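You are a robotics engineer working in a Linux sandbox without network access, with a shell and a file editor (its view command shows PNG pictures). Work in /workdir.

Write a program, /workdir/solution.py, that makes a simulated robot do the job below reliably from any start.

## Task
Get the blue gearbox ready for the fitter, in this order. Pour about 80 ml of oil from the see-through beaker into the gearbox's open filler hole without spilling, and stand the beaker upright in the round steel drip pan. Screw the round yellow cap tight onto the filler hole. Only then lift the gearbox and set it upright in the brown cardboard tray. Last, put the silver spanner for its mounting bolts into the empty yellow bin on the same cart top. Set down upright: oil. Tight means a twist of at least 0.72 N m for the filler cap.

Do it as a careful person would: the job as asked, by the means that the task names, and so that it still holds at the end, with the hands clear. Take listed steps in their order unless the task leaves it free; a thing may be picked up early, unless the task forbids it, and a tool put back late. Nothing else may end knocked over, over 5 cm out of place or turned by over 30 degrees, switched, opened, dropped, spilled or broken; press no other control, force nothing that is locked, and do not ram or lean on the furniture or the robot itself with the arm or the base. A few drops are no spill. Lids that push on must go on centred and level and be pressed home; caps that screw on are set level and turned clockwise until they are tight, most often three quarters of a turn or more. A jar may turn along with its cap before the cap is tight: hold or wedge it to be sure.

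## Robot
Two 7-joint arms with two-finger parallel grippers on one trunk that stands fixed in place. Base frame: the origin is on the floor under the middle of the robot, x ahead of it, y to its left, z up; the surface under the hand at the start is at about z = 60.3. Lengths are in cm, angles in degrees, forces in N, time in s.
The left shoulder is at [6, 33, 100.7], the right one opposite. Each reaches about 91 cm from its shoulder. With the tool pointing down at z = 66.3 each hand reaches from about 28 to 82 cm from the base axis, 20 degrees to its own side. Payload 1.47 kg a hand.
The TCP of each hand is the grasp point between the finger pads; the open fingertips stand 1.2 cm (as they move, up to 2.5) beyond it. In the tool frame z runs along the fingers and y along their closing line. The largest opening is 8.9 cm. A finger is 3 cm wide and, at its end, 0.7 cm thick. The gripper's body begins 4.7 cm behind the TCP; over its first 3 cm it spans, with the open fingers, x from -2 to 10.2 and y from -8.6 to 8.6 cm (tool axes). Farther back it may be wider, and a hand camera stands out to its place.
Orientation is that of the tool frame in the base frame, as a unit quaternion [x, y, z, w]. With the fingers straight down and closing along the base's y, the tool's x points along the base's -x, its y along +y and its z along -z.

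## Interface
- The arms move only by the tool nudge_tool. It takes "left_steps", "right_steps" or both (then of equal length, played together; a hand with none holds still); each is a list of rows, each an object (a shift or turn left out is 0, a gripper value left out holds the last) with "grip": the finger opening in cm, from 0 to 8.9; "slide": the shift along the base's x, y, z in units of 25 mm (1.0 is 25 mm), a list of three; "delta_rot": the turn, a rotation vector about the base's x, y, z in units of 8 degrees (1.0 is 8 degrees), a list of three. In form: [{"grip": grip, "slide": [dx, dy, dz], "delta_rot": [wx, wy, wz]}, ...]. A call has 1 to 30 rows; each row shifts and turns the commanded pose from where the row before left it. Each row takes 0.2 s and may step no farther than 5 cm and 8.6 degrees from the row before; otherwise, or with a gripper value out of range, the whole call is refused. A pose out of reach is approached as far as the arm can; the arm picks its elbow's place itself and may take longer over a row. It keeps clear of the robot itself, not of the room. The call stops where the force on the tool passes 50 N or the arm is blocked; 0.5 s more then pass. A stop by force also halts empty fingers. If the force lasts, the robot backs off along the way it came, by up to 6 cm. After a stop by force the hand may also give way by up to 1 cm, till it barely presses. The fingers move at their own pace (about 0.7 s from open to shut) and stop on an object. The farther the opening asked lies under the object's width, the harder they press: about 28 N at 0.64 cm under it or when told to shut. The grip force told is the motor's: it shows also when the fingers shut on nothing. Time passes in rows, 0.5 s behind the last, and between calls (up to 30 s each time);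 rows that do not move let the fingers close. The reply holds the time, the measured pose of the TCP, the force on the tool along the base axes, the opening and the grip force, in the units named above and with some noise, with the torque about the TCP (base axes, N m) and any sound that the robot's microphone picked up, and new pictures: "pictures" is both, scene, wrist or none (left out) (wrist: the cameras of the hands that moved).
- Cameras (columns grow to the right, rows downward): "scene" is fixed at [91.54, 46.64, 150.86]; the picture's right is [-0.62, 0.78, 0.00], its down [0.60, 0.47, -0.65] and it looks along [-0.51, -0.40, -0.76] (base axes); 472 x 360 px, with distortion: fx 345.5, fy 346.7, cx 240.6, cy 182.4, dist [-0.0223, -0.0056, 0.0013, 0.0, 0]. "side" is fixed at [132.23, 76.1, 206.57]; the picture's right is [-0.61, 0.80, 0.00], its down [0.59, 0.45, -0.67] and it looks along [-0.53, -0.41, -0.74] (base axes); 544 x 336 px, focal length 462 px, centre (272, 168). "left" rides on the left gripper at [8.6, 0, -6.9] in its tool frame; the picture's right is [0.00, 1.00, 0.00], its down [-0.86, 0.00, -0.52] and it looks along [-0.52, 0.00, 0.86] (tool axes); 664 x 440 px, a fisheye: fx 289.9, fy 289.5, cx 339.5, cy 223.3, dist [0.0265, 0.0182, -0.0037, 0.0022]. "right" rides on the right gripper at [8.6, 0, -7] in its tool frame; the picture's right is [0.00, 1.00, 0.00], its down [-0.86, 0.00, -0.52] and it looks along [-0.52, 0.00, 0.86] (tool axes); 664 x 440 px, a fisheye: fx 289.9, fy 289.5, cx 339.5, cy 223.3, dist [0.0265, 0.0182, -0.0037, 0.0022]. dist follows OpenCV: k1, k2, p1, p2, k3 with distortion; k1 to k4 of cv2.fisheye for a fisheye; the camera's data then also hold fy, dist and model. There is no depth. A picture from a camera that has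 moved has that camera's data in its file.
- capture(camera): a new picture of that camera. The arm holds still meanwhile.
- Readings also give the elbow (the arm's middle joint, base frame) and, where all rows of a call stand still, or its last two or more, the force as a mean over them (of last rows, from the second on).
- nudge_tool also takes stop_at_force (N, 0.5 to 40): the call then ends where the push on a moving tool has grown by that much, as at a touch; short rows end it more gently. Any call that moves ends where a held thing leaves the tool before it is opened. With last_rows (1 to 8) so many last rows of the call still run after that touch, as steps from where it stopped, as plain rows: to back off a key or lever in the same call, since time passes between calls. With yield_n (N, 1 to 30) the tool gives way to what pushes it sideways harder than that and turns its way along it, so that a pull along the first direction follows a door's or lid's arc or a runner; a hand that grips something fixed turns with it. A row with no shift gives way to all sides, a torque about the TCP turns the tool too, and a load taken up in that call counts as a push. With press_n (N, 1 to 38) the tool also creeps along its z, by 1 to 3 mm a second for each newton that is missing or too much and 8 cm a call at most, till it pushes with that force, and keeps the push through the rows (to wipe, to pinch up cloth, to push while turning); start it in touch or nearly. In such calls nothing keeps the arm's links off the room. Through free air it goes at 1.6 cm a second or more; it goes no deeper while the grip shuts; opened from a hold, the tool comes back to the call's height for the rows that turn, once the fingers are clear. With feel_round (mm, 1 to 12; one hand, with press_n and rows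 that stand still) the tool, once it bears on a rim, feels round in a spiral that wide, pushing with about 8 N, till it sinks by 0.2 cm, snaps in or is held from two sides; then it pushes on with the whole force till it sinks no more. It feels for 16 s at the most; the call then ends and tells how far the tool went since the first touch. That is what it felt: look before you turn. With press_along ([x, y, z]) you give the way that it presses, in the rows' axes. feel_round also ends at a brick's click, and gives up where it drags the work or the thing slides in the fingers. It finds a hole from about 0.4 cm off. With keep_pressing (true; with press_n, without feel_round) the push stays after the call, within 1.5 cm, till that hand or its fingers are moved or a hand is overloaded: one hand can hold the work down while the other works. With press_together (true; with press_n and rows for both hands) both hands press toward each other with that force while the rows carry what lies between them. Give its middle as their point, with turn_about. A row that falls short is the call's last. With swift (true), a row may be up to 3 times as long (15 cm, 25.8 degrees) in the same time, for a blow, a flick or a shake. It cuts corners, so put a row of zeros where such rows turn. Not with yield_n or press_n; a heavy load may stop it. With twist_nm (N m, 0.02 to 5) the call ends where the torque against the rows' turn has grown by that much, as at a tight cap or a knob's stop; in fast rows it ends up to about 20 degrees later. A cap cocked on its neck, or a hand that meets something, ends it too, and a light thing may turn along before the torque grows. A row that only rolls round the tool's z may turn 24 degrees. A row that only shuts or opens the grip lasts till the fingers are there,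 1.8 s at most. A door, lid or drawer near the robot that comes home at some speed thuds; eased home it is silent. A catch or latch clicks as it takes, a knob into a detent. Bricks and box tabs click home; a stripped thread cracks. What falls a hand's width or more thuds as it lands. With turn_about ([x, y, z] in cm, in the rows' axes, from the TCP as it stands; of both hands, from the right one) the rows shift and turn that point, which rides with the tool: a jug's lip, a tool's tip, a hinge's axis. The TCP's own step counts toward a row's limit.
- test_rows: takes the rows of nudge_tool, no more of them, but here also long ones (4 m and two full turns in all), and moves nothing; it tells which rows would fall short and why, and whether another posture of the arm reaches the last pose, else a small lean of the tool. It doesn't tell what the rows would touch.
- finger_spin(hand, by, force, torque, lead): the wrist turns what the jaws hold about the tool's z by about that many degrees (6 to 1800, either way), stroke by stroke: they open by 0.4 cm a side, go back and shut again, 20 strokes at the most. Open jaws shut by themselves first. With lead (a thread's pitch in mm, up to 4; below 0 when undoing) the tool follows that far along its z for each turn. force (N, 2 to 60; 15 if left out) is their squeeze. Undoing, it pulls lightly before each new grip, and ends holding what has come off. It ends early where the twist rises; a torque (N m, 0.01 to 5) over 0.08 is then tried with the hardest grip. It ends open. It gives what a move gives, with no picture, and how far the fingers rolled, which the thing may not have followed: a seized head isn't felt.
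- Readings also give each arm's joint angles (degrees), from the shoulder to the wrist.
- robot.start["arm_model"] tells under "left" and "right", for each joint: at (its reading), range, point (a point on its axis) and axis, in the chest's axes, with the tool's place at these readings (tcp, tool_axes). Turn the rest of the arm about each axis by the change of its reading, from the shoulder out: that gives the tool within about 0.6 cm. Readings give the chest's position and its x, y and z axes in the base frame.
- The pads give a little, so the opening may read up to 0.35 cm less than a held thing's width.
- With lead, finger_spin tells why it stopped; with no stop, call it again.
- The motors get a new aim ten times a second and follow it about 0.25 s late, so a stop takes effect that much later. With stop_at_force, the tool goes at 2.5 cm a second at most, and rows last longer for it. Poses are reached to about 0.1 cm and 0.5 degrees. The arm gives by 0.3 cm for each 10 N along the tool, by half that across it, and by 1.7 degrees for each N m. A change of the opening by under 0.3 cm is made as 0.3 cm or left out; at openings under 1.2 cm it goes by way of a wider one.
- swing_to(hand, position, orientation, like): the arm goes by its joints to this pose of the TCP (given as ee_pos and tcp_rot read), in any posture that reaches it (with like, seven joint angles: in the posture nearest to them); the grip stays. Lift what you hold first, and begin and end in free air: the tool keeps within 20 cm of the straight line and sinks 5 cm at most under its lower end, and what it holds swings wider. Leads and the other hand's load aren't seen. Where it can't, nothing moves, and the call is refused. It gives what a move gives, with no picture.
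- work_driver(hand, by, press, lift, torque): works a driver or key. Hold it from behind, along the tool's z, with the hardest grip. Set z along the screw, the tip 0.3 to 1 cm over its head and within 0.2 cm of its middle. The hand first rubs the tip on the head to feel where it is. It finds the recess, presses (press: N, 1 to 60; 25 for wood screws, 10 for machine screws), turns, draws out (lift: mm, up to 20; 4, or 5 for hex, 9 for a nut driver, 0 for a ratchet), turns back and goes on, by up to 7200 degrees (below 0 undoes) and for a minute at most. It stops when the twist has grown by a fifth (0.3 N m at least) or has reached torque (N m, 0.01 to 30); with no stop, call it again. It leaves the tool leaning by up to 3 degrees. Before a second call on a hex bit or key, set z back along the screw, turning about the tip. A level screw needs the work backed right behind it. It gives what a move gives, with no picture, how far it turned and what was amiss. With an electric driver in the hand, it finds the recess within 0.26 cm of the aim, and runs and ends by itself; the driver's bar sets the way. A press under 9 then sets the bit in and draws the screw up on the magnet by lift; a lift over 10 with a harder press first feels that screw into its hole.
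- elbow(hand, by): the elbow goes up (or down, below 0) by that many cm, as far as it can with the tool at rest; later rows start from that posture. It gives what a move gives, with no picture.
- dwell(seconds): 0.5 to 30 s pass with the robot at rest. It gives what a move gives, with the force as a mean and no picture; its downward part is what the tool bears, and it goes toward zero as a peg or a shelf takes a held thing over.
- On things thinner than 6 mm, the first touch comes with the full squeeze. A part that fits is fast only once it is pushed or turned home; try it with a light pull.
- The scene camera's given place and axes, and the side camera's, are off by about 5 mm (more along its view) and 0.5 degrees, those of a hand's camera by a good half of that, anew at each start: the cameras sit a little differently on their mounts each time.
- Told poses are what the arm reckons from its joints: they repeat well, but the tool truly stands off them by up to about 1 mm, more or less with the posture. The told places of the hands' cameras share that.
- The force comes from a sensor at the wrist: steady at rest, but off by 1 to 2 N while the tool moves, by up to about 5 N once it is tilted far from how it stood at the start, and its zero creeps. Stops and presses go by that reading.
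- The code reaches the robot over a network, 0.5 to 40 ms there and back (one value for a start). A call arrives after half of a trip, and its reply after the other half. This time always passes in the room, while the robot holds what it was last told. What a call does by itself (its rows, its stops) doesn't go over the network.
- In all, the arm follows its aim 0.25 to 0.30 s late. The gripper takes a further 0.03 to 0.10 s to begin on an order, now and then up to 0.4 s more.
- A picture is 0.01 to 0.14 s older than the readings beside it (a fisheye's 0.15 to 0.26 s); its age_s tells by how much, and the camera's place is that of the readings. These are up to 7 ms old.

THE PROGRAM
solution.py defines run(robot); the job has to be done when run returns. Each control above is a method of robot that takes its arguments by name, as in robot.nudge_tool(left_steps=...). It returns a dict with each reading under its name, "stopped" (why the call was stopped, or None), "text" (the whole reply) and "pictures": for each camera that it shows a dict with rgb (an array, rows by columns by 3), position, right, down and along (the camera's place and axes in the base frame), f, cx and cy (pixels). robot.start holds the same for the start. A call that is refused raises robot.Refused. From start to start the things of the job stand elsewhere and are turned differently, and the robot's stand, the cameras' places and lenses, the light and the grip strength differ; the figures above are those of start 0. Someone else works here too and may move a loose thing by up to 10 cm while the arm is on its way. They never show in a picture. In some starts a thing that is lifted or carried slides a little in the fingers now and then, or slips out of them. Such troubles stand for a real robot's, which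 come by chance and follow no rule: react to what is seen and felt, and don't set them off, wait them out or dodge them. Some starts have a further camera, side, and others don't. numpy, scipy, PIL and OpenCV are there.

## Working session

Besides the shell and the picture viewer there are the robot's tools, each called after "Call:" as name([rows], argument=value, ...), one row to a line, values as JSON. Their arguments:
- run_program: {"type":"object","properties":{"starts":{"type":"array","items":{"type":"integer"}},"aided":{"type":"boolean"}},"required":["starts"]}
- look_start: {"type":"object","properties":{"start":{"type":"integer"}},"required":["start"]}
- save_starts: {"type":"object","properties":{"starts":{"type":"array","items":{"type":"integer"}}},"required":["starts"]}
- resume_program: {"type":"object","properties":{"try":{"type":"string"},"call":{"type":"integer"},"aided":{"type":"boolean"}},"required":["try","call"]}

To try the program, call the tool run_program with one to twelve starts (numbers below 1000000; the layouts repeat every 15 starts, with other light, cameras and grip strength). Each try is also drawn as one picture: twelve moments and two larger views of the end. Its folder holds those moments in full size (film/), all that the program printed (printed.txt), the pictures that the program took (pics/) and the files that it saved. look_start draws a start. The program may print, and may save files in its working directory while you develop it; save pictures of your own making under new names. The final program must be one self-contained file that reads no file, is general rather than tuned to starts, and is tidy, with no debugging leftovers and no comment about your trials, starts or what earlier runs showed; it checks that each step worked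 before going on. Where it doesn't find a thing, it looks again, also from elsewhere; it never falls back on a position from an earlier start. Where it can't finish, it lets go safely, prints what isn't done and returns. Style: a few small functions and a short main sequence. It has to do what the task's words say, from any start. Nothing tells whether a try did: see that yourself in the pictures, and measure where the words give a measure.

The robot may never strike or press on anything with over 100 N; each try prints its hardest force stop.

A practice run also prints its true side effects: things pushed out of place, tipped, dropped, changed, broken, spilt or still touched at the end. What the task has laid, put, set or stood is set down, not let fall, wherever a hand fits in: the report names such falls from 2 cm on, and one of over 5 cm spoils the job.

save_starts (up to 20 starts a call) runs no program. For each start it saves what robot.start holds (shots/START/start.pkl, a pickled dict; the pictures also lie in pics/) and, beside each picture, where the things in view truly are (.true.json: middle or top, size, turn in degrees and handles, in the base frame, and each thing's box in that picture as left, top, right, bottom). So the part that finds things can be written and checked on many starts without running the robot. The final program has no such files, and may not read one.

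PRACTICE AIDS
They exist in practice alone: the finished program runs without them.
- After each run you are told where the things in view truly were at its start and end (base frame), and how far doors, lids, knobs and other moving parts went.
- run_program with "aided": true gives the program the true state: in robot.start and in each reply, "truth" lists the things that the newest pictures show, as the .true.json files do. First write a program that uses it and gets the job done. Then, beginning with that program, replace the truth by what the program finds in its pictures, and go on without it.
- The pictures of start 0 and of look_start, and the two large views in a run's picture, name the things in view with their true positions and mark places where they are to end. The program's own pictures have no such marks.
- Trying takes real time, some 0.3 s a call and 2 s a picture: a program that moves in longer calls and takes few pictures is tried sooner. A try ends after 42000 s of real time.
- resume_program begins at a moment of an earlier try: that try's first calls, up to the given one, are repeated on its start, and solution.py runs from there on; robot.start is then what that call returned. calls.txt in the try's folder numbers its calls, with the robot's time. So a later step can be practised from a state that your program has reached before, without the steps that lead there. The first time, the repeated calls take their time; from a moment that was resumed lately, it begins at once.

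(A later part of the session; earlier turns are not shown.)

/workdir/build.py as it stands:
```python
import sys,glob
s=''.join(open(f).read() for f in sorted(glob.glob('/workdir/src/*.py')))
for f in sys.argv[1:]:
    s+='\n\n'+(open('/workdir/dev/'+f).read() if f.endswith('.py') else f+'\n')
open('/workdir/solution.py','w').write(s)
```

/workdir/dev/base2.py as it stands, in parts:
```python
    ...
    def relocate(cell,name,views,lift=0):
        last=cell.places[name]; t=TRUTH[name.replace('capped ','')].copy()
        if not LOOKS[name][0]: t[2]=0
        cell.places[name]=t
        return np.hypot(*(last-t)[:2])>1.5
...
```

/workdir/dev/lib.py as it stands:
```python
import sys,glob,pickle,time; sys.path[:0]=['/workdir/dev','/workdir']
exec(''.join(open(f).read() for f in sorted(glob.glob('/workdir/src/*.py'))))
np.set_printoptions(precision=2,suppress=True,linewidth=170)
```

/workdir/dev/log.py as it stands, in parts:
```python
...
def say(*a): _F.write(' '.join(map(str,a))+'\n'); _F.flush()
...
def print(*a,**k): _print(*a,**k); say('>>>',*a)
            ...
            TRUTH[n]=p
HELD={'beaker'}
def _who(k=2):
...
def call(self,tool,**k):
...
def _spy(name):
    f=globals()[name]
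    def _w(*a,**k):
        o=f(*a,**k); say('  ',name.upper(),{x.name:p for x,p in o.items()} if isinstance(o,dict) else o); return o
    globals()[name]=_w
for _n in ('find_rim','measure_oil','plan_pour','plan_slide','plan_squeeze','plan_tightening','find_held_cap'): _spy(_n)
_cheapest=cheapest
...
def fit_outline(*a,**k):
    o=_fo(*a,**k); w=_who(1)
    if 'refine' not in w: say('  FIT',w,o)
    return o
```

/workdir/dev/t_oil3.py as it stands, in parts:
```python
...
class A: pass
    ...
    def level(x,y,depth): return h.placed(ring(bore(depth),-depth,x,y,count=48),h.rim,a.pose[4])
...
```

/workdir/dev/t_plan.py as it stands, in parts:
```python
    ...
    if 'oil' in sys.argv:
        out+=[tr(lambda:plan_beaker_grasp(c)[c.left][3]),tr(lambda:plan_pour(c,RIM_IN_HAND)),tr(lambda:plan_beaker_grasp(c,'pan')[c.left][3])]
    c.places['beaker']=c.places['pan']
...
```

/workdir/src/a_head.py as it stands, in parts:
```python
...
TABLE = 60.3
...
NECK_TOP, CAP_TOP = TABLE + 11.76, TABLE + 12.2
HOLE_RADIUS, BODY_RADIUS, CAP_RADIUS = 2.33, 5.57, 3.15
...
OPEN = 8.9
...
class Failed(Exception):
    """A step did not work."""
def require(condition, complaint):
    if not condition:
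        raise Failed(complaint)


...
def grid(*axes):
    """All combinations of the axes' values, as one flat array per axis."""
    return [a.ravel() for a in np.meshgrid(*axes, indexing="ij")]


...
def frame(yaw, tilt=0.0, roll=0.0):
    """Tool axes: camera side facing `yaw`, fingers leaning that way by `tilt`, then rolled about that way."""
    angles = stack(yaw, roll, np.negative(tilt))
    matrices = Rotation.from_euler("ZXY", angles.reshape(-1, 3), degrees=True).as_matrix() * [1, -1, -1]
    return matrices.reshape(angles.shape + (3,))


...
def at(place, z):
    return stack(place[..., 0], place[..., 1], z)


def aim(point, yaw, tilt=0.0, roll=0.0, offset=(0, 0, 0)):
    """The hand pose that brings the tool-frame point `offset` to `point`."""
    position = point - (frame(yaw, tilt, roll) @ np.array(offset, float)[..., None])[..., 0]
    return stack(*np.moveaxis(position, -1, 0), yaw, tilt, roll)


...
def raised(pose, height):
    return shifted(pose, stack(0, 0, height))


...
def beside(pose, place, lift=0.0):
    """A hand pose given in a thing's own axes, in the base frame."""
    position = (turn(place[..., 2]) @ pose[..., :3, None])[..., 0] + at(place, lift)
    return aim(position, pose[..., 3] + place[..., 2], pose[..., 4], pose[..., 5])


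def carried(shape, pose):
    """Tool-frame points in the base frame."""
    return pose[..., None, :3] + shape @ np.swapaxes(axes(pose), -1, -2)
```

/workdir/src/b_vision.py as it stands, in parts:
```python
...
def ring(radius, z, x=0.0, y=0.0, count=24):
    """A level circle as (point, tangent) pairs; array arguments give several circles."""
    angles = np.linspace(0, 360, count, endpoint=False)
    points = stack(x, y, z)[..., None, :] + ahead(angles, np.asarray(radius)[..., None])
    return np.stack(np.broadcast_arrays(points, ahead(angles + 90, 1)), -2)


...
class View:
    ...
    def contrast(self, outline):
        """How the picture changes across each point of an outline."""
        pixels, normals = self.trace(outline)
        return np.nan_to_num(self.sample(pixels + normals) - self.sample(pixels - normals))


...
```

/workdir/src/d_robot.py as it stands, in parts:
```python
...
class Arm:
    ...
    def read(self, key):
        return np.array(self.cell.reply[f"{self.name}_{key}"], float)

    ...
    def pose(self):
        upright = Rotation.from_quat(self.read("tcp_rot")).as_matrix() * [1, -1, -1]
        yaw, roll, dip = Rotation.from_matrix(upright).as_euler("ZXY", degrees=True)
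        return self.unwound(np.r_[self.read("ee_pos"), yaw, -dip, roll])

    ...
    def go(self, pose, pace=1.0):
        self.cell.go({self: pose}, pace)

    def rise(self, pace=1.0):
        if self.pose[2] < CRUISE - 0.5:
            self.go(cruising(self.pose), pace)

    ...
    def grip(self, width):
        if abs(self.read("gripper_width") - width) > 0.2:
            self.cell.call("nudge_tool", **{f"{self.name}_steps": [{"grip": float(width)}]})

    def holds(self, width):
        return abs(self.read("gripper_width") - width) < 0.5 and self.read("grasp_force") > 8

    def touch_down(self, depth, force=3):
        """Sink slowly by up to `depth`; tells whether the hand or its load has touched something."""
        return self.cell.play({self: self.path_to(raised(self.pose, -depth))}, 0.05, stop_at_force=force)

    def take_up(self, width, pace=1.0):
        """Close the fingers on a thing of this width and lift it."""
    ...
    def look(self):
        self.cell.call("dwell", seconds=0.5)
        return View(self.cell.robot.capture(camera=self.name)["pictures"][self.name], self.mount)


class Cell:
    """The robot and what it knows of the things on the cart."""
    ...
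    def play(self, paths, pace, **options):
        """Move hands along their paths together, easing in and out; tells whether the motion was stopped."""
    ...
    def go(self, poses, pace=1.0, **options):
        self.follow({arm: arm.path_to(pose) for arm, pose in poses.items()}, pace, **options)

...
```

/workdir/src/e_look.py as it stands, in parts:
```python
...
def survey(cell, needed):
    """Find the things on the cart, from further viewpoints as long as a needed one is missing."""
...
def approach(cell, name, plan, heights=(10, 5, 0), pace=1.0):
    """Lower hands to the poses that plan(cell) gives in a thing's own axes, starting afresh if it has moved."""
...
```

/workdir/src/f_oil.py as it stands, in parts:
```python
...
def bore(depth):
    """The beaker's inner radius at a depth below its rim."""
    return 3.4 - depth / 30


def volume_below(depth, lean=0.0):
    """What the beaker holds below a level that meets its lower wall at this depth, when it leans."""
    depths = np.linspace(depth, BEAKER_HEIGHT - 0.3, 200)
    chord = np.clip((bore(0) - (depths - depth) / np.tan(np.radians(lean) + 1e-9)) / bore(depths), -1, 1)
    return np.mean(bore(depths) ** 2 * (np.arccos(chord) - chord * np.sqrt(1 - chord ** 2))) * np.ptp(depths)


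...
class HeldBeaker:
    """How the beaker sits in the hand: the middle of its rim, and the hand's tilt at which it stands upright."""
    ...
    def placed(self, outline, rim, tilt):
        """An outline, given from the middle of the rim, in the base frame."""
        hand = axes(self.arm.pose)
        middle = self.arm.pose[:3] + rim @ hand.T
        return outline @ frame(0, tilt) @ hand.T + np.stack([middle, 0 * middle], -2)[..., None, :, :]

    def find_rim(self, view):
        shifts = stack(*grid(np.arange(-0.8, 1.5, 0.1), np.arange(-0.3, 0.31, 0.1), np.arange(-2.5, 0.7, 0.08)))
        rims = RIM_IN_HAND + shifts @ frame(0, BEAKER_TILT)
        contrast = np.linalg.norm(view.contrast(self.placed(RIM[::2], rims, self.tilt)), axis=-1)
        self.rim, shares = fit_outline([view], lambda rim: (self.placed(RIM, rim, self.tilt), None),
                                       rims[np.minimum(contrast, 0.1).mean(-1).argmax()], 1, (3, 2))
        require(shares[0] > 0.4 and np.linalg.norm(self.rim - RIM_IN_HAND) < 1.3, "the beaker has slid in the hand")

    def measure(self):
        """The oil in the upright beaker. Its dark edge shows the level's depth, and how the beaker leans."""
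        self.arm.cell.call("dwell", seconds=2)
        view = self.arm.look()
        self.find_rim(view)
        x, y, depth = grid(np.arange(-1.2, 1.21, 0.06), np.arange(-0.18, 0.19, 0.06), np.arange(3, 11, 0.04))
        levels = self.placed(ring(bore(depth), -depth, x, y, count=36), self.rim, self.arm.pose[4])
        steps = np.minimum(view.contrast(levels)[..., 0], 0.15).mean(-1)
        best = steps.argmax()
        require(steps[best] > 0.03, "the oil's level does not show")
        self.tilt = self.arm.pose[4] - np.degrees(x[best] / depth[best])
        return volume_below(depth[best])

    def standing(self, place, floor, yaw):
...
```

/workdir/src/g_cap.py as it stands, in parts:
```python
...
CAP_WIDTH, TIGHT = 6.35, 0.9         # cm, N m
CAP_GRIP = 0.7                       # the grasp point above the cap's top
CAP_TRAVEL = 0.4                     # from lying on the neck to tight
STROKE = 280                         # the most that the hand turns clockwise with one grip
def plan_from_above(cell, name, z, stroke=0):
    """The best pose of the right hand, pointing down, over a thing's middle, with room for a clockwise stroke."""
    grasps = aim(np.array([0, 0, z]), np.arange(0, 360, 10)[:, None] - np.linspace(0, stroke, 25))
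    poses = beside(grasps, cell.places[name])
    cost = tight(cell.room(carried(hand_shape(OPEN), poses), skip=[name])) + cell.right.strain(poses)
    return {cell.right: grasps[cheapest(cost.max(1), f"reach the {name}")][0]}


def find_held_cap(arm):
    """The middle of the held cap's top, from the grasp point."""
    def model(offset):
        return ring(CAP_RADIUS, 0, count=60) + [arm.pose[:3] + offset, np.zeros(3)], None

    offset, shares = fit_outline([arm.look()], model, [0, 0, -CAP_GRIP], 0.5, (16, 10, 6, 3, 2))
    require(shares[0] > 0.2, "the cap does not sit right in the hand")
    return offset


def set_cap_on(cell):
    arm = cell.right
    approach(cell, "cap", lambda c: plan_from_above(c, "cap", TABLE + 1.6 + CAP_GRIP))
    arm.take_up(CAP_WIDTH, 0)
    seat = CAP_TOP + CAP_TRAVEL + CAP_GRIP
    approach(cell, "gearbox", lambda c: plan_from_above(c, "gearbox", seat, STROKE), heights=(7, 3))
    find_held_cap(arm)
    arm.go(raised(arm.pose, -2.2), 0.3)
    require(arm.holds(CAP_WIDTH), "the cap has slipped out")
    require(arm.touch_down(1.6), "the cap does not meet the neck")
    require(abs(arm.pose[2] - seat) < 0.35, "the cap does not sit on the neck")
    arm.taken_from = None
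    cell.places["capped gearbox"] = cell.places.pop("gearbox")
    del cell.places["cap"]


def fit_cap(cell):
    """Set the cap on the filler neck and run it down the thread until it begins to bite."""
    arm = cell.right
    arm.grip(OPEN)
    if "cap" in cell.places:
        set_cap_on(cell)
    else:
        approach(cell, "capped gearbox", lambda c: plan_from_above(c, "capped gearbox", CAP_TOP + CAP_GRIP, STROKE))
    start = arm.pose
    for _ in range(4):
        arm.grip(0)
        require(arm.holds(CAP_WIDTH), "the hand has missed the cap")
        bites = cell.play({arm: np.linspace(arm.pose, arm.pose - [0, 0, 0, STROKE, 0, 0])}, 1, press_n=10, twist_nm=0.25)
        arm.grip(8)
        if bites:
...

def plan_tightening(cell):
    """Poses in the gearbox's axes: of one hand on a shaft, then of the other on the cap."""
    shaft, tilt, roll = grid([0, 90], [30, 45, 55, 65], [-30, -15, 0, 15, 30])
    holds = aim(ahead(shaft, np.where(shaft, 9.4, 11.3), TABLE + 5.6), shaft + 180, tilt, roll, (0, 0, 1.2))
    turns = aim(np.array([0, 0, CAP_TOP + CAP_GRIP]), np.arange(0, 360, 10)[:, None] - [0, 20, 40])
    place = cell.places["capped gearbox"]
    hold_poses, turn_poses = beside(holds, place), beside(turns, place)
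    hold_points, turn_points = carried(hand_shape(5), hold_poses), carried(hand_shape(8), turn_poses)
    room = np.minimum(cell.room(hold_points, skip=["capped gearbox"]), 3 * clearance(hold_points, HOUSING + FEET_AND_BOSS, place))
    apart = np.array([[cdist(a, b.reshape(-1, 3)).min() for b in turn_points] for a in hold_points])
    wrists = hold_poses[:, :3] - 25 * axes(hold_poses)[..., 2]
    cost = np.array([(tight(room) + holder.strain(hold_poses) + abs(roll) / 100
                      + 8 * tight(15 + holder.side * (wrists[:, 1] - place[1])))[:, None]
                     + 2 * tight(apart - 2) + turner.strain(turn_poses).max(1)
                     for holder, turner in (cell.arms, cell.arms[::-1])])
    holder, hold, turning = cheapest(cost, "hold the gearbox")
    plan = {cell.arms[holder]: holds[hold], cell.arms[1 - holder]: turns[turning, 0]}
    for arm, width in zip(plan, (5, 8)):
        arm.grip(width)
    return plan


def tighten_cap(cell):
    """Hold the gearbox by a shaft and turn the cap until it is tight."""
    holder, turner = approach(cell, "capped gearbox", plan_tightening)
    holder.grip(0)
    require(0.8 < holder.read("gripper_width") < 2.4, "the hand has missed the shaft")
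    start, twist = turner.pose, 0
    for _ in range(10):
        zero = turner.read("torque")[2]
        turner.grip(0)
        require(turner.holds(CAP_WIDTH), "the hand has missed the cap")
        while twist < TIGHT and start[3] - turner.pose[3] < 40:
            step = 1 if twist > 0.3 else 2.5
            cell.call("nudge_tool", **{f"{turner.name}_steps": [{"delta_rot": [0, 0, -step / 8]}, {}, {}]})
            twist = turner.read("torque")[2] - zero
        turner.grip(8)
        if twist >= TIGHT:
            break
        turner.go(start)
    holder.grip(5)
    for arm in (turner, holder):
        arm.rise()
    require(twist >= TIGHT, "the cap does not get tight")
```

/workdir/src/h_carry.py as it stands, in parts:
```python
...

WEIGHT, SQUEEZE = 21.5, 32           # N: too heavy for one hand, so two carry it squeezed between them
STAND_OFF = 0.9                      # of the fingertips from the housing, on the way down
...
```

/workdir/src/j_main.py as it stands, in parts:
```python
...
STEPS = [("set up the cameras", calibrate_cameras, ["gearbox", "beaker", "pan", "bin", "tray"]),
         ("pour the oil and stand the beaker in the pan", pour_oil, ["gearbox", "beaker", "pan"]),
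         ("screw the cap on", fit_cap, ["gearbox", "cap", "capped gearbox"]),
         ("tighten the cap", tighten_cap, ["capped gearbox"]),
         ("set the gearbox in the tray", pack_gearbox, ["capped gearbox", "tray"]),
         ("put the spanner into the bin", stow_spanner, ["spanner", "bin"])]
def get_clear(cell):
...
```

```bash
cd /workdir; cat > dev/ed.py <<'EOF'
def sub(f,a,b):
    s=open('/workdir/src/'+f).read(); assert s.count(a)==1,(f,a,s.count(a)); open('/workdir/src/'+f,'w').write(s.replace(a,b))
EOF
python3 - <<'EOF'
exec(open('/workdir/dev/ed.py').read())
sub('f_oil.py','''        self.arm.cell.call("dwell", seconds=2)
        view = self.arm.look()
        self.find_rim(view)
        x, y, depth = grid(np.arange(-1.2, 1.21, 0.06), np.arange(-0.18, 0.19, 0.06), np.arange(3, 11, 0.04))
        levels = self.placed(ring(bore(depth), -depth, x, y, count=36), self.rim, self.arm.pose[4])
        steps = np.minimum(view.contrast(levels)[..., 0], 0.15).mean(-1)
        best = steps.argmax()
        require(steps[best] > 0.03, "the oil's level does not show")
        self.tilt = self.arm.pose[4] - np.degrees(x[best] / depth[best])
        return volume_below(depth[best])
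''','''        def level(x, y, depth):
            return self.placed(ring(bore(depth), -depth, x, y, count=48), self.rim, self.arm.pose[4])

        self.arm.cell.call("dwell", seconds=2)
        view = self.arm.look()
        self.find_rim(view)
        guesses = np.array(grid(np.arange(-1.5, 1.51, 0.1), np.arange(-0.3, 0.31, 0.1), np.arange(2, 11.5, 0.1)))
        darker = np.sqrt(np.maximum(view.contrast(level(*guesses))[..., 0], 0)).mean(-1)
        (x, _, depth), shares = fit_outline([view], lambda v: (level(*v), None), guesses[:, darker.argmax()], 1, (2, 2))
        require(shares[0] > 0.7, "the oil's level does not show")
        self.tilt = self.arm.pose[4] - np.degrees(x / depth)
        return volume_below(depth)
''')
s=open('/workdir/src/g_cap.py').read()
a=s.index('def find_held_cap'); b=s.index('def plan_tightening')
s=s[:a]+'''def find_held_cap(arm):
    """The middle of the held cap's top, in the tool frame."""
    def model(offset):
        return ring(CAP_RADIUS, 0, count=60) + [carried(offset[None], arm.pose)[0], np.zeros(3)], None

    offset, shares = fit_outline([arm.look()], model, [0, 0, CAP_GRIP], 0.5, (16, 10, 6, 3, 2))
    require(arm.holds(CAP_WIDTH) and shares[0] > 0.6, "the cap does not sit right in the hand")
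    return offset


def set_cap_on(cell):
    """Set the cap level on the filler neck; gives the pose from which to turn it."""
    arm = cell.right
    approach(cell, "cap", lambda c: plan_from_above(c, "cap", TABLE + 1.5 + CAP_GRIP))
    arm.take_up(CAP_WIDTH)
    grasp = approach(cell, "gearbox", lambda c: plan_from_above(c, "gearbox", CAP_TOP + CAP_GRIP, STROKE), (10, 6, 3.4))
    start = beside(grasp[arm], cell.places["gearbox"])
    seat = aim(at(start, CAP_TOP + CAP_TRAVEL), start[3], offset=find_held_cap(arm))
    arm.go(raised(seat, 1.5), 0.2)
    require(arm.touch_down(2.2), "the cap does not meet the neck")
    if arm.pose[2] - seat[2] > 0.35:
        cell.call("nudge_tool", right_steps=[{}] * 5, press_n=8, feel_round=4)
    require(arm.holds(CAP_WIDTH) and abs(arm.pose[2] - seat[2]) < 0.35, "the cap does not sit on the neck")
    arm.grip(8)
    arm.taken_from = None
    cell.places["capped gearbox"] = cell.places.pop("gearbox")
    del cell.places["cap"]
    return start


def fit_cap(cell):
    """Set the cap on the filler neck and run it down the thread until it begins to bite."""
    arm = cell.right
    arm.grip(OPEN)
    if "cap" in cell.places:
        start = set_cap_on(cell)
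    else:
        approach(cell, "capped gearbox", lambda c: plan_from_above(c, "capped gearbox", CAP_TOP + CAP_GRIP, STROKE))
        start = arm.pose
    for _ in range(4):
        arm.go(start, 1.1)
        arm.grip(0)
        require(arm.holds(CAP_WIDTH), "the hand has missed the cap")
        stroke = np.linspace(start, start - [0, 0, 0, STROKE, 0, 0])
        bites = cell.play({arm: stroke}, 1, press_n=10, twist_nm=0.25)
        arm.grip(8)
        if bites:
            arm.rise()
            return relocate(cell, "capped gearbox", [arm.look()])
    raise Failed("the cap does not catch the thread")


'''+s[b:]
s=s.replace('< 2.4, "the hand has missed the shaft"','< 2.8, "the hand has missed the shaft"')
open('/workdir/src/g_cap.py','w').write(s)
sub('h_carry.py','WEIGHT, SQUEEZE = 21.5, 32','WEIGHT, SQUEEZE = 21.5, 22')
s=open('/workdir/dev/log.py').read()
s=s.replace("for _n in ('find_rim','measure_oil','plan_pour','plan_slide','plan_squeeze','plan_tightening','find_held_cap'): _spy(_n)",
"""for _n in ('plan_pour','plan_slide','plan_squeeze','plan_tightening','find_held_cap','plan_spanner'): _spy(_n)
_measure=HeldBeaker.measure
def measure(self):
    v=_measure(self); say('   MEASURE %.1f'%v,'rim',self.rim@frame(0,45).T,'pitch %.1f'%(self.tilt-45),'true',RAW.get('beaker',{}).get('tilt')); return v
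HeldBeaker.measure=measure""")
s=s.replace("HELD={'beaker'}","HELD={'beaker','cap'}")
open('/workdir/dev/log.py','w').write(s)
EOF
cat > dev/x3.py <<'EOF'
DOSE=0; SQUEEZE=24
def trial(robot):
    cell=Cell(robot)
    for what,step,needed in STEPS:
        for retry in range(2):
            try:
                if retry or any(cell.places.get(name,0) is None for name in needed): survey(cell,needed)
                step(cell); break
            except Failed as f: print(f'Could not {what}: {f}')
            finally: get_clear(cell)
        else:
            if step not in (pack_gearbox,): return
EOF
export OMP_NUM_THREADS=1; sed -i 's/tr(lambda:plan_pour(c,RIM_IN_HAND))/tr(lambda:plan_pour(c)[c.left][3])/' dev/t_plan.py; python3 dev/t_plan.py oil cap carry spanner 2>&1 | cut -c1-330
```

```text
0 3.8 [1.4, 0.7, 1.8, 0.5, 1.4, 2.4, 6.6, 2.8, 5.3, 1.6] 40.0 355.0 225.0 10.0 310.0 {'right': ([146.,  65., -30.]), 'left': ([16.,  0.,  0.])} [  30.   -6. -124.] [67.  2. 85.] [  37.   -8. -275.] None goal [  69.   -0. -275.] 1.2 [  6. -89.   7.  36.] [-173.   92.    6.   40.] (([  0.,   0.,  63., 180.,   0.,   0.]), ([  0.,  
1 2.9 [1.4, 0.7, 1.4, 0.6, 1.1, 2.2, 6.7, 3.5, 6.0, 1.9] 245.0 65.0 225.0 350.0 0.0 {'right': ([445.,  65.,   0.]), 'left': ([435.,   0.,   0.])} [ 45.  -5. 175.] [73. -2. 76.] [45. -5. 87.] None goal [74. -5. 87.] 1.0 [  9. -84.   3.  32.] [172.  79.   6.  37.] (([  0.,   0.,  63., 180.,   0.,   0.]), ([ 0.,  0., 63., 30.,  0.,
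2 3.1 [1.4, 0.8, 1.5, 0.6, 1.3, 2.0, 7.7, 4.3, 6.8, 3.0] 255.0 85.0 240.0 0.0 260.0 {'right': ([98., 65.,  0.]), 'left': ([-2.,  0.,  0.])} [ 36. -12. -82.] [ 76. -10.  84.] [ 48.  -7. -96.] None goal [ 74.  -7. -96.] 1.2 [-149.  -65.    8.   34.] [ 3. 87.  4. 31.] (([ 0.,  0., 63.,  0.,  0.,  0.]), ([  0.,  -3.,  63., 180.,   0
3 2.2 [2.0, 0.7, 1.3, 0.8, 1.2, 5.1, 2.8, 5.3, 2.5] 60.0 30.0 250.0 90.0 190.0 {'left': ([179.,  45.,  15.]), 'right': ([189.,   0.,   0.])} [36.  3. -1.] [ 65.   3. 180.] None goal [62.  0. -1.] 1.2 [ 88. -93.  12.  40.] [-89.  90.  13.  40.] (([ 0.,  0., 63.,  0.,  0.,  0.]), ([-1.,  0., 63., 30.,  0.,  0.]))
4 3.0 [1.3, 1.0, 1.7, 0.6, 1.4, 2.4, 6.7, 2.8, 5.3, 1.7] 45.0 235.0 120.0 350.0 210.0 {'right': ([162.,  65.,   0.]), 'left': ([302.,   0.,   0.])} [ 27.  -6. -18.] [ 73.  -8. -90.] [ 41.  -7. -90.] None goal [ 71.  -5. -90.] 1.3 [-179.  -89.    4.   34.] [ 0. 90.  6. 37.] (([  0.,   0.,  63., 180.,   0.,   0.]), ([  0.,   0.,  
5 2.6 [1.5, 0.8, 1.5, 0.7, 1.3, 2.5, 8.6, 3.9, 6.4, 1.8] 55.0 325.0 250.0 310.0 90.0 {'left': ([260.,  45.,  30.]), 'right': ([330.,   0.,   0.])} [50. -4. 80.] [76.  2. 66.] [  50.    4. -103.] None goal [  75.    4. -103.] 1.0 [-149.  -72.    8.   35.] [ 3. 80.  4. 30.] (([ 0.,  0., 63.,  0.,  0.,  0.]), ([  0.,   0.,  63., 33
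6 2.8 [1.5, 0.7, 1.3, 0.7, 1.3, 2.2, 11.7, 7.8, 10.3, 3.4] 45.0 80.0 230.0 30.0 10.0 {'right': ([435.,  65.,   0.]), 'left': ([435.,   0.,   0.])} [ 49.  -7. 165.] [ 81.   1. 179.] [ 52. -10.  10.] None goal [79. -1. 10.] 0.9 [112. -58.   6.  30.] [-116.   74.    3.   33.] (([  0.,   0.,  63., 180.,   0.,   0.]), ([ 0.,  3., 63.
7 3.2 [4.4, 0.7, 1.4, 0.7, 1.4, 2.4, 8.6, 4.3, 6.8, 1.5] 45.0 45.0 120.0 20.0 350.0 {'right': ([100.,  65.,  30.]), 'left': ([-90.,   0.,   0.])} [  35.   -4. -170.] [ 77. -12. 103.] [  44.   -6. -448.] None goal [  75.  -11. -448.] 1.0 [-167.  -75.    3.   36.] [-9. 83.  4. 37.] (([ 0.,  0., 63.,  0.,  0.,  0.]), ([ 0.,  0., 63
8 3.0 [1.7, 0.8, 1.4, 0.7, 1.2, 2.5, 7.4, 4.3, 6.8, 2.9] 55.0 65.0 250.0 350.0 210.0 {'right': ([133.,  65.,   0.]), 'left': ([273.,   0.,   0.])} [ 40. -20. -47.] [ 78.  -8. -90.] [ 44. -18. -90.] None goal [ 76.  -5. -90.] 1.3 [-167.  -77.    3.   28.] [-9. 81.  4. 37.] (([  0.,   0.,  63., 180.,   0.,   0.]), ([ -1.,  -2.,  6
9 2.5 [1.4, 0.7, 1.4, 0.8, 1.3, 2.3, 7.7, 3.0, 5.5, 1.9] 50.0 60.0 225.0 350.0 350.0 {'right': ([93., 65.,  0.]), 'left': ([83.,  0.,  0.])} [  46.   -4. -177.] [ 67. -15. -87.] [  46.    4. -256.] None goal [  69.  -16. -256.] 1.0 [ -3. -79.   5.  36.] [163.  87.   8.  31.] (([ 0.,  0., 63.,  0.,  0.,  0.]), ([ -1.,   0.,  63.,
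10 3.3 [1.3, 0.8, 1.5, 0.7, 1.2, 2.1, 10.1, 6.7, 9.2, 2.5] 65.0 335.0 235.0 10.0 120.0 {'left': ([236.,  65.,   0.]), 'right': ([376.,   0.,   0.])} [ 38. -11.  56.] [  74.  -22. -176.] [45. -5.  4.] None goal [ 72. -25.   4.] 1.3 [112. -64.   1.  38.] [-98.  86.   5.  35.] (([  0.,   0.,  63., 180.,   0.,   0.]), ([ 0.,  3., 63
11 3.2 [1.4, 0.7, 1.4, 0.7, 1.3, 2.9, 6.3, 3.0, 5.5, 2.5] 290.0 10.0 230.0 0.0 170.0 {'left': ([272.,  65., -30.]), 'right': ([42.,  0.,  0.])} [ 36. -16.   2.] [ 72.  -9. -99.] [ 39. -15. -99.] None goal [ 70.  -7. -99.] 1.2 [-170.  -89.    4.   31.] [ 9. 90.  6. 38.] (([ 0.,  0., 63.,  0.,  0.,  0.]), ([  0.,  -2.,  63.,   0.,
12 3.3 [1.6, 1.0, 1.3, 0.7, 1.2, 2.5, 12.5, 7.7, 10.2, 3.9] 30.0 40.0 65.0 350.0 340.0 {'right': ([449.,  65., -30.]), 'left': ([319.,   0.,   0.])} [ 42. -22. 179.] [ 82. -13. -90.] [  54.  -11. -101.] None goal [  80.  -11. -101.] 0.9 [-140.  -61.    2.   27.] [-6. 73.  3. 31.] (([ 0.,  0., 63.,  0.,  0.,  0.]), ([ -2.,  -1., 
13 3.3 [1.3, 0.7, 1.4, 0.5, 1.3, 2.7, 7.9, 3.7, 6.2, 2.1] 55.0 350.0 230.0 10.0 300.0 {'right': ([158.,  65., -30.]), 'left': ([28.,  0.,  0.])} [  34.   -4. -112.] [77.  6.  0.] [  42.   -6. -360.] None goal [  74.    4. -360.] 1.3 [ 97. -83.   5.  35.] [-98.  82.   4.  39.] (([  0.,   0.,  63., 180.,   0.,   0.]), ([ 0.,  0., 
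14 4.1 [1.3, 0.7, 1.4, 0.6, 1.4, 2.5, 7.9, 6.4, 3.6, 6.1, 1.6] 45.0 5.0 220.0 50.0 310.0 {'right': ([143.,  65., -30.]), 'left': ([13.,  0.,  0.])} [  36.   -9. -127.] [76.  2. 93.] [  44.  -11. -447.] [  44.  -11. -447.] None goal [  74.    4. -447.] 1.2 [-176.  -83.    5.   31.] [-9. 84.  3. 37.] (([ 0.,  0., 63.,  0.,  0.,  0
```

```bash
cd /workdir; python3 build.py log.py x3.py; python3 -m pyflakes solution.py 2>/dev/null | head
```

```text
(no output)
```

Call:
run_program(starts=[0,2,3,5,6,7,8,9,10,11,12,13], aided=true)

```text
start 0: the program ran to its end; ended at 512 s after 302 calls; force stops 0; side effects: none; picture: runs/018_start0/film.png
truly, at the start (base frame, cm): oil beaker middle [49.2, -0.6, 66.3], turned 167.0 degrees; worm gearbox middle [30.9, -9.0, 66.2], turned -124.0 degrees; wash beaker top [25.1, 26.7, 60.7], turned 8.0 degrees; kit tray top [66.8, 1.7, 60.7], turned 85.0 degrees; spanner middle [42.0, 22.0, 60.7], turned 90.0 degrees; parts bin middle [65.4, 30.6, 66.8], turned -90.0 degrees; filler cap middle [50.0, -20.4, 61.1], turned -90.0 degrees; cleaning pan middle [25.1, 26.7, 63.3], turned 8.0 degrees; kit tray middle [66.8, 1.7, 62.8], turned 85.0 degrees
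truly, at the end (base frame, cm): oil beaker middle [25.0, 26.6, 66.7], turned -4.0 degrees; worm gearbox middle [66.0, 2.0, 66.6], turned 90.0 degrees; wash beaker top [25.1, 26.7, 60.7], turned 8.0 degrees; kit tray top [66.8, 1.7, 60.7], turned 85.0 degrees; spanner middle [65.7, 30.7, 61.1], turned 150.0 degrees; parts bin middle [65.4, 30.6, 66.8], turned -90.0 degrees
truly, parts that move: tool cart first drawer slides from 0 (shut) to 460 (open) mm: 0 at the start, 0 to 0 on the way, 0 at the end; tool cart second drawer slides from 0 (shut) to 460 (open) mm: 0 at the start, 0 to 0 on the way, 0 at the end
real 1034 calls 302 pics 69

start 2: the program ran to its end; ended at 491 s after 287 calls; force stops 0; side effects: none; picture: runs/018_start2/film.png
truly, at the start (base frame, cm): oil beaker middle [55.0, -3.4, 66.3], turned 110.0 degrees; worm gearbox middle [39.2, -13.6, 66.2], turned -82.0 degrees; wash beaker top [31.0, 27.6, 60.7], turned 129.0 degrees; kit tray top [76.0, -10.1, 60.7], turned 84.0 degrees; spanner middle [49.9, 19.3, 60.7], turned 60.0 degrees; parts bin middle [78.7, 22.4, 66.8], turned 1.0 degrees; filler cap middle [58.1, -28.0, 61.1], turned -90.0 degrees; cleaning pan middle [31.0, 27.6, 63.3], turned 129.0 degrees
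truly, at the end (base frame, cm): oil beaker middle [30.9, 27.7, 66.7], turned 98.0 degrees; worm gearbox middle [75.8, -11.0, 66.6], turned -94.0 degrees; wash beaker top [31.0, 27.6, 60.7], turned 129.0 degrees; kit tray top [76.0, -10.1, 60.7], turned 84.0 degrees; spanner middle [82.8, 21.5, 61.1], turned -90.0 degrees; parts bin middle [78.7, 22.4, 66.8], turned 1.0 degrees; cleaning pan middle [31.0, 27.6, 63.3], turned 129.0 degrees
truly, parts that move: tool cart first drawer slides from 0 (shut) to 460 (open) mm: 0 at the start, 0 to 0 on the way, 0 at the end; tool cart second drawer slides from 0 (shut) to 460 (open) mm: 0 at the start, 0 to 0 on the way, 0 at the end
real 953 calls 287 pics 65

start 3: the program ran to its end; ended at 454 s after 262 calls; force stops 0; side effects: none; picture: runs/018_start3/film.png
truly, at the start (base frame, cm): oil beaker middle [72.3, 22.2, 66.3], turned -15.0 degrees; worm gearbox middle [38.3, 5.4, 66.2], turned -1.0 degrees; wash beaker top [37.6, 26.9, 60.7], turned -88.0 degrees; kit tray top [64.6, 2.6, 60.7], turned 180.0 degrees; spanner middle [47.1, 36.5, 60.7], turned 1.0 degrees; parts bin middle [75.4, 37.9, 66.8], turned -90.0 degrees; filler cap middle [60.0, -13.1, 61.1], turned -90.0 degrees; kit tray middle [64.6, 2.6, 62.8], turned 180.0 degrees; cleaning pan middle [37.6, 26.9, 63.3], turned -88.0 degrees
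truly, at the end (base frame, cm): oil beaker middle [37.2, 27.0, 66.7], turned 169.0 degrees; worm gearbox middle [64.0, 3.1, 66.6], turned 1.0 degrees; wash beaker top [37.6, 26.9, 60.7], turned -88.0 degrees; kit tray top [64.6, 2.6, 60.7], turned 180.0 degrees; spanner middle [76.0, 39.7, 61.1], turned -16.0 degrees; parts bin middle [75.4, 37.9, 66.8], turned -90.0 degrees; cleaning pan middle [37.6, 26.9, 63.3], turned -88.0 degrees
truly, parts that move: tool cart first drawer slides from 0 (shut) to 460 (open) mm: 0 at the start, 0 to 0 on the way, 0 at the end; tool cart second drawer slides from 0 (shut) to 460 (open) mm: 0 at the start, 0 to 0 on the way, 0 at the end
real 783 calls 262 pics 60

start 5: the program ran to its end; ended at 576 s after 340 calls; force stops 0; side effects: none; picture: runs/018_start5/film.png
truly, at the start (base frame, cm): oil beaker middle [55.0, 16.7, 66.3], turned -90.0 degrees; worm gearbox middle [47.8, -1.1, 66.2], turned 80.0 degrees; wash beaker top [31.5, 31.6, 60.7], turned -71.0 degrees; kit tray top [76.1, 2.1, 60.7], turned 66.0 degrees; spanner middle [45.0, 24.8, 60.7], turned -102.0 degrees; parts bin middle [70.4, 32.7, 66.8], turned -90.0 degrees; filler cap middle [55.0, -18.3, 61.1], turned -90.0 degrees; cleaning pan middle [31.5, 31.6, 63.3], turned -71.0 degrees
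truly, at the end (base frame, cm): oil beaker middle [31.2, 31.6, 66.7], turned 102.0 degrees; worm gearbox middle [74.3, 1.3, 66.6], turned -110.0 degrees; wash beaker top [31.5, 31.6, 60.7], turned -71.0 degrees; kit tray top [74.5, 2.3, 60.7], turned 68.0 degrees; spanner middle [71.0, 32.4, 61.1], turned -30.0 degrees; parts bin middle [70.4, 32.7, 66.8], turned -90.0 degrees; cleaning pan middle [31.5, 31.6, 63.3], turned -71.0 degrees
truly, parts that move: tool cart first drawer slides from 0 (shut) to 460 (open) mm: 0 at the start, 0 to 0 on the way, 0 at the end; tool cart second drawer slides from 0 (shut) to 460 (open) mm: 0 at the start, 0 to 0 on the way, 0 at the end
Could not set the gearbox in the tray: the carry was stopped: stopped in row 7 (right hand): the arm was blocked (hand on something outside); the commanded pose is now the measured one
real 1193 calls 340 pics 77

start 6: the program ran to its end; ended at 611 s after 342 calls; force stops 0; side effects: none; picture: runs/018_start6/film.png
truly, at the start (base frame, cm): oil beaker middle [61.6, 8.0, 66.3], turned 84.0 degrees; worm gearbox middle [45.8, -8.9, 66.2], turned 165.0 degrees; wash beaker top [35.4, 14.0, 60.7], turned 90.0 degrees; kit tray top [81.1, 1.2, 60.7], turned 179.0 degrees; spanner middle [52.5, 13.6, 60.7], turned 95.0 degrees; parts bin middle [80.0, 30.3, 66.8], turned -174.0 degrees; filler cap middle [65.7, -18.0, 61.1], turned -90.0 degrees; cleaning pan middle [35.4, 14.0, 63.3], turned 90.0 degrees
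truly, at the end (base frame, cm): oil beaker middle [35.4, 14.0, 66.7], turned -94.0 degrees; worm gearbox middle [74.6, 0.5, 68.8], turned 6.0 degrees; wash beaker top [35.4, 14.0, 60.7], turned 90.0 degrees; kit tray top [80.6, 1.1, 60.7], turned -180.0 degrees; spanner middle [86.9, 29.6, 61.1], turned 89.0 degrees; parts bin middle [80.0, 30.3, 66.8], turned -174.0 degrees
truly, parts that move: tool cart first drawer slides from 0 (shut) to 460 (open) mm: 0 at the start, 0 to 0 on the way, 0 at the end; tool cart second drawer slides from 0 (shut) to 460 (open) mm: 0 at the start, 0 to 0 on the way, 0 at the end
Could not set the gearbox in the tray: the carry was stopped: stopped in row 8 (left hand): the arm was blocked (hand on something outside); the commanded pose is now the measured one
Could not set the gearbox in the tray: not found: capped gearbox
Could not put the spanner into the bin: the hands do not get to the bin
Could not put the spanner into the bin: a move was stopped: stopped in row 8 (left hand): the held thing left the tool; the commanded pose is now the measured one
real 1590 calls 342 pics 80

start 7: the program ran to its end; ended at 557 s after 303 calls; force stops 0; side effects: none; picture: runs/018_start7/film.png
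truly, at the start (base frame, cm): oil beaker middle [80.2, 19.1, 66.3], turned 3.0 degrees; worm gearbox middle [33.7, -7.0, 66.2], turned -170.0 degrees; wash beaker top [31.5, 40.3, 60.7], turned -137.0 degrees; kit tray top [77.2, -11.6, 60.7], turned 103.0 degrees; spanner middle [39.4, 14.3, 60.7], turned 17.0 degrees; parts bin middle [68.4, 34.8, 66.8], turned -93.0 degrees; filler cap middle [58.7, -18.0, 61.1], turned -90.0 degrees; cleaning pan middle [31.5, 40.3, 63.3], turned -137.0 degrees
truly, at the end (base frame, cm): oil beaker middle [31.7, 40.5, 66.7], turned 79.0 degrees; worm gearbox middle [77.3, -12.7, 66.6], turned -83.0 degrees; wash beaker top [31.5, 40.3, 60.7], turned -137.0 degrees; kit tray top [77.2, -11.6, 60.7], turned 103.0 degrees; spanner middle [68.8, 34.7, 61.1], turned 27.0 degrees; parts bin middle [68.4, 34.8, 66.8], turned -93.0 degrees; cleaning pan middle [31.5, 40.3, 63.3], turned -137.0 degrees
truly, parts that move: tool cart first drawer slides from 0 (shut) to 460 (open) mm: 0 at the start, 0 to 0 on the way, 0 at the end; tool cart second drawer slides from 0 (shut) to 460 (open) mm: 0 at the start, 0 to 0 on the way, 0 at the end
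Could not set the gearbox in the tray: the right arm fell short of its aim
real 1203 calls 303 pics 68

start 8: the program ran to its end; ended at 233 s after 123 calls; force stops 0; side effects: none; picture: runs/018_start8/film.png
truly, at the start (base frame, cm): oil beaker middle [65.4, 11.7, 66.3], turned 43.0 degrees; worm gearbox middle [43.4, -19.2, 66.2], turned -47.0 degrees; wash beaker top [33.8, 29.7, 60.7], turned -83.0 degrees; kit tray top [78.5, -8.0, 60.7], turned -90.0 degrees; spanner middle [45.9, 19.2, 60.7], turned 175.0 degrees; parts bin middle [76.9, 28.0, 66.8], turned -90.0 degrees; filler cap middle [61.5, -23.0, 61.1], turned -90.0 degrees; cleaning pan middle [33.8, 29.7, 63.3], turned -83.0 degrees
truly, at the end (base frame, cm): oil beaker middle [65.5, 11.7, 66.3], turned 43.0 degrees; worm gearbox middle [43.4, -19.2, 66.2], turned -47.0 degrees; wash beaker top [33.8, 29.7, 60.7], turned -83.0 degrees; kit tray top [78.5, -8.0, 60.7], turned -90.0 degrees; spanner middle [45.9, 19.2, 60.7], turned 175.0 degrees; parts bin middle [76.9, 28.0, 66.8], turned -90.0 degrees; cleaning pan middle [33.8, 29.7, 63.3], turned -83.0 degrees
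truly, parts that move: tool cart first drawer slides from 0 (shut) to 460 (open) mm: 0 at the start, 0 to 0 on the way, 0 at the end; tool cart second drawer slides from 0 (shut) to 460 (open) mm: 0 at the start, 0 to 0 on the way, 0 at the end
Could not pour the oil and stand the beaker in the pan: the left arm fell short of its aim
Could not pour the oil and stand the beaker in the pan: the left arm fell short of its aim
real 431 calls 123 pics 30

start 9: the program ran to its end; ended at 217 s after 113 calls; force stops 0; side effects: oil cup tipped; spilled 160 ml or g; oil cup was dropped, not set down; something was spilt; picture: runs/018_start9/film.png
truly, at the start (base frame, cm): oil beaker middle [47.5, 14.3, 66.3], turned -7.0 degrees; worm gearbox middle [44.4, -6.7, 66.2], turned -177.0 degrees; wash beaker top [30.9, 19.0, 60.7], turned -90.0 degrees; kit tray top [67.3, -14.9, 60.7], turned -87.0 degrees; spanner middle [46.1, 30.0, 60.7], turned 76.0 degrees; parts bin middle [73.1, 24.1, 66.8], turned -44.0 degrees; filler cap middle [51.9, -23.0, 61.1], turned -90.0 degrees; cleaning pan middle [30.9, 19.0, 63.3], turned -90.0 degrees
truly, at the end (base frame, cm): oil beaker middle [-24.9, 154.8, 3.4], turned 30.0 degrees; worm gearbox middle [44.4, -6.7, 66.2], turned -177.0 degrees; wash beaker top [30.9, 19.0, 60.7], turned -90.0 degrees; kit tray top [67.3, -14.9, 60.7], turned -87.0 degrees; spanner middle [46.1, 30.0, 60.7], turned 76.0 degrees; parts bin middle [73.1, 24.1, 66.8], turned -44.0 degrees
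truly, parts that move: tool cart first drawer slides from 0 (shut) to 460 (open) mm: 0 at the start, 0 to 0 on the way, 0 at the end; tool cart second drawer slides from 0 (shut) to 460 (open) mm: 0 at the start, 0 to 0 on the way, 0 at the end
Could not pour the oil and stand the beaker in the pan: the beaker has slid in the hand
The left hand cannot get clear: a move was stopped: stopped in row 11 (left hand): the force on the tool changed by as much as was asked; the commanded pose now lies on the row's line, as far along as the tool got
Could not pour the oil and stand the beaker in the pan: the fingers have not closed on the thing
real 618 calls 113 pics 30

start 10: the program ran to its end; ended at 663 s after 380 calls; force stops 0; side effects: none; picture: runs/018_start10/film.png
truly, at the start (base frame, cm): oil beaker middle [43.3, 17.2, 66.3], turned -90.0 degrees; worm gearbox middle [36.5, -7.5, 66.2], turned 56.0 degrees; wash beaker top [30.2, 26.3, 60.7], turned -1.0 degrees; kit tray top [74.1, -22.3, 60.7], turned -176.0 degrees; spanner middle [54.8, 25.8, 60.7], turned -114.0 degrees; parts bin middle [75.4, 17.3, 66.8], turned 168.0 degrees; filler cap middle [55.0, -24.7, 61.1], turned -90.0 degrees; cleaning pan middle [30.2, 26.3, 63.3], turned -1.0 degrees; kit tray middle [74.1, -22.3, 62.8], turned -176.0 degrees
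truly, at the end (base frame, cm): oil beaker middle [30.3, 26.2, 66.7], turned 96.0 degrees; worm gearbox middle [72.5, -21.7, 68.2], turned 18.0 degrees; wash beaker top [30.2, 26.3, 60.7], turned -1.0 degrees; kit tray top [73.6, -22.6, 60.7], turned -175.0 degrees; spanner middle [77.4, 16.8, 62.3], turned 68.0 degrees; parts bin middle [75.4, 17.3, 66.8], turned 168.0 degrees; cleaning pan middle [30.2, 26.3, 63.3], turned -1.0 degrees
truly, parts that move: tool cart first drawer slides from 0 (shut) to 460 (open) mm: 0 at the start, 0 to 0 on the way, 0 at the end; tool cart second drawer slides from 0 (shut) to 460 (open) mm: 0 at the start, 0 to 0 on the way, 0 at the end
Could not pour the oil and stand the beaker in the pan: the left arm fell short of its aim
Could not set the gearbox in the tray: the carry was stopped: stopped in row 10 (left hand): the arm was blocked; the commanded pose is now the measured one
Could not set the gearbox in the tray: the carry was stopped: stopped in row 2 (left hand): the arm was blocked (hand on something outside); the commanded pose is now the measured one
Could not put the spanner into the bin: a move was stopped: stopped in row 6 (left hand): the held thing left the tool; the commanded pose is now the measured one
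Could not put the spanner into the bin: a move was stopped: stopped in row 24 (left hand): the held thing left the tool; the commanded pose is now the measured one
real 1458 calls 380 pics 89

start 11: the program ran to its end; ended at 249 s after 121 calls; force stops 0; side effects: none; picture: runs/018_start11/film.png
truly, at the start (base frame, cm): oil beaker middle [56.9, 35.4, 66.3], turned -167.0 degrees; worm gearbox middle [37.8, -13.0, 66.2], turned 2.0 degrees; wash beaker top [30.9, 21.2, 60.7], turned 56.0 degrees; kit tray top [72.5, -9.4, 60.7], turned -99.0 degrees; spanner middle [45.7, 21.0, 60.7], turned -104.0 degrees; parts bin middle [75.8, 28.6, 66.8], turned -8.0 degrees; filler cap middle [55.0, -16.6, 61.1], turned -90.0 degrees
truly, at the end (base frame, cm): oil beaker middle [56.5, 35.9, 66.3], turned 179.0 degrees; worm gearbox middle [37.8, -13.0, 66.2], turned 2.0 degrees; wash beaker top [30.9, 21.2, 60.7], turned 56.0 degrees; kit tray top [72.5, -9.4, 60.7], turned -99.0 degrees; spanner middle [45.7, 21.0, 60.7], turned -104.0 degrees; parts bin middle [75.8, 28.6, 66.8], turned -8.0 degrees
truly, parts that move: tool cart first drawer slides from 0 (shut) to 460 (open) mm: 0 at the start, 0 to 0 on the way, 0 at the end
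Could not pour the oil and stand the beaker in the pan: the left arm fell short of its aim
Could not pour the oil and stand the beaker in the pan: the left arm fell short of its aim
real 523 calls 121 pics 28

start 12: the program ran to its end; ended at 556 s after 309 calls; force stops 0; side effects: none; picture: runs/018_start12/film.png
truly, at the start (base frame, cm): oil beaker middle [66.7, 3.5, 66.3], turned 9.0 degrees; worm gearbox middle [40.2, -24.4, 66.2], turned 179.0 degrees; wash beaker top [39.0, 16.8, 60.7], turned 12.0 degrees; kit tray top [82.0, -13.0, 60.7], turned -90.0 degrees; spanner middle [57.5, 22.4, 60.7], turned 76.0 degrees; parts bin middle [80.4, 23.0, 66.8], turned -90.0 degrees; filler cap middle [65.0, -28.0, 61.1], turned -90.0 degrees; cleaning pan middle [39.0, 16.8, 63.3], turned 12.0 degrees
truly, at the end (base frame, cm): oil beaker middle [38.8, 16.7, 66.7], turned 49.0 degrees; worm gearbox middle [81.7, -13.1, 66.6], turned -95.0 degrees; wash beaker top [39.0, 16.8, 60.7], turned 12.0 degrees; kit tray top [81.9, -13.0, 60.7], turned -90.0 degrees; spanner middle [79.4, 20.7, 61.1], turned 30.0 degrees; parts bin middle [80.4, 23.0, 66.8], turned -90.0 degrees
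truly, parts that move: tool cart first drawer slides from 0 (shut) to 460 (open) mm: 0 at the start, 0 to 0 on the way, 0 at the end; tool cart second drawer slides from 0 (shut) to 460 (open) mm: 0 at the start, 0 to 0 on the way, 0 at the end
Could not set the gearbox in the tray: the right arm fell short of its aim
real 1251 calls 309 pics 69

start 13: the program ran to its end; ended at 164 s after 90 calls; force stops 0; side effects: none; picture: runs/018_start13/film.png
truly, at the start (base frame, cm): oil beaker middle [53.9, 14.4, 66.3], turned 3.0 degrees; worm gearbox middle [35.4, -7.2, 66.2], turned -112.0 degrees; wash beaker top [32.0, 20.8, 60.7], turned -166.0 degrees; kit tray top [76.7, 6.5, 60.7], turned 0.0 degrees; spanner middle [46.1, 37.0, 60.7], turned 144.0 degrees; parts bin middle [70.4, 34.7, 66.8], turned -90.0 degrees; filler cap middle [55.0, -16.3, 61.1], turned -90.0 degrees; cleaning pan middle [32.0, 20.8, 63.3], turned -166.0 degrees; kit tray middle [76.7, 6.5, 62.8], turned 0.0 degrees
truly, at the end (base frame, cm): oil beaker middle [53.9, 14.4, 66.3], turned 3.0 degrees; worm gearbox middle [35.4, -7.2, 66.2], turned -112.0 degrees; wash beaker top [32.0, 20.8, 60.7], turned -166.0 degrees; kit tray top [76.7, 6.5, 60.7], turned 0.0 degrees; spanner middle [46.1, 37.0, 60.7], turned 144.0 degrees; parts bin middle [70.4, 34.7, 66.8], turned -90.0 degrees
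truly, parts that move: tool cart first drawer slides from 0 (shut) to 460 (open) mm: 0 at the start, 0 to 0 on the way, 0 at the end
Could not set up the cameras: the right camera's views of the gearbox do not agree
Could not set up the cameras: the right camera's views of the gearbox do not agree
real 282 calls 90 pics 28
```

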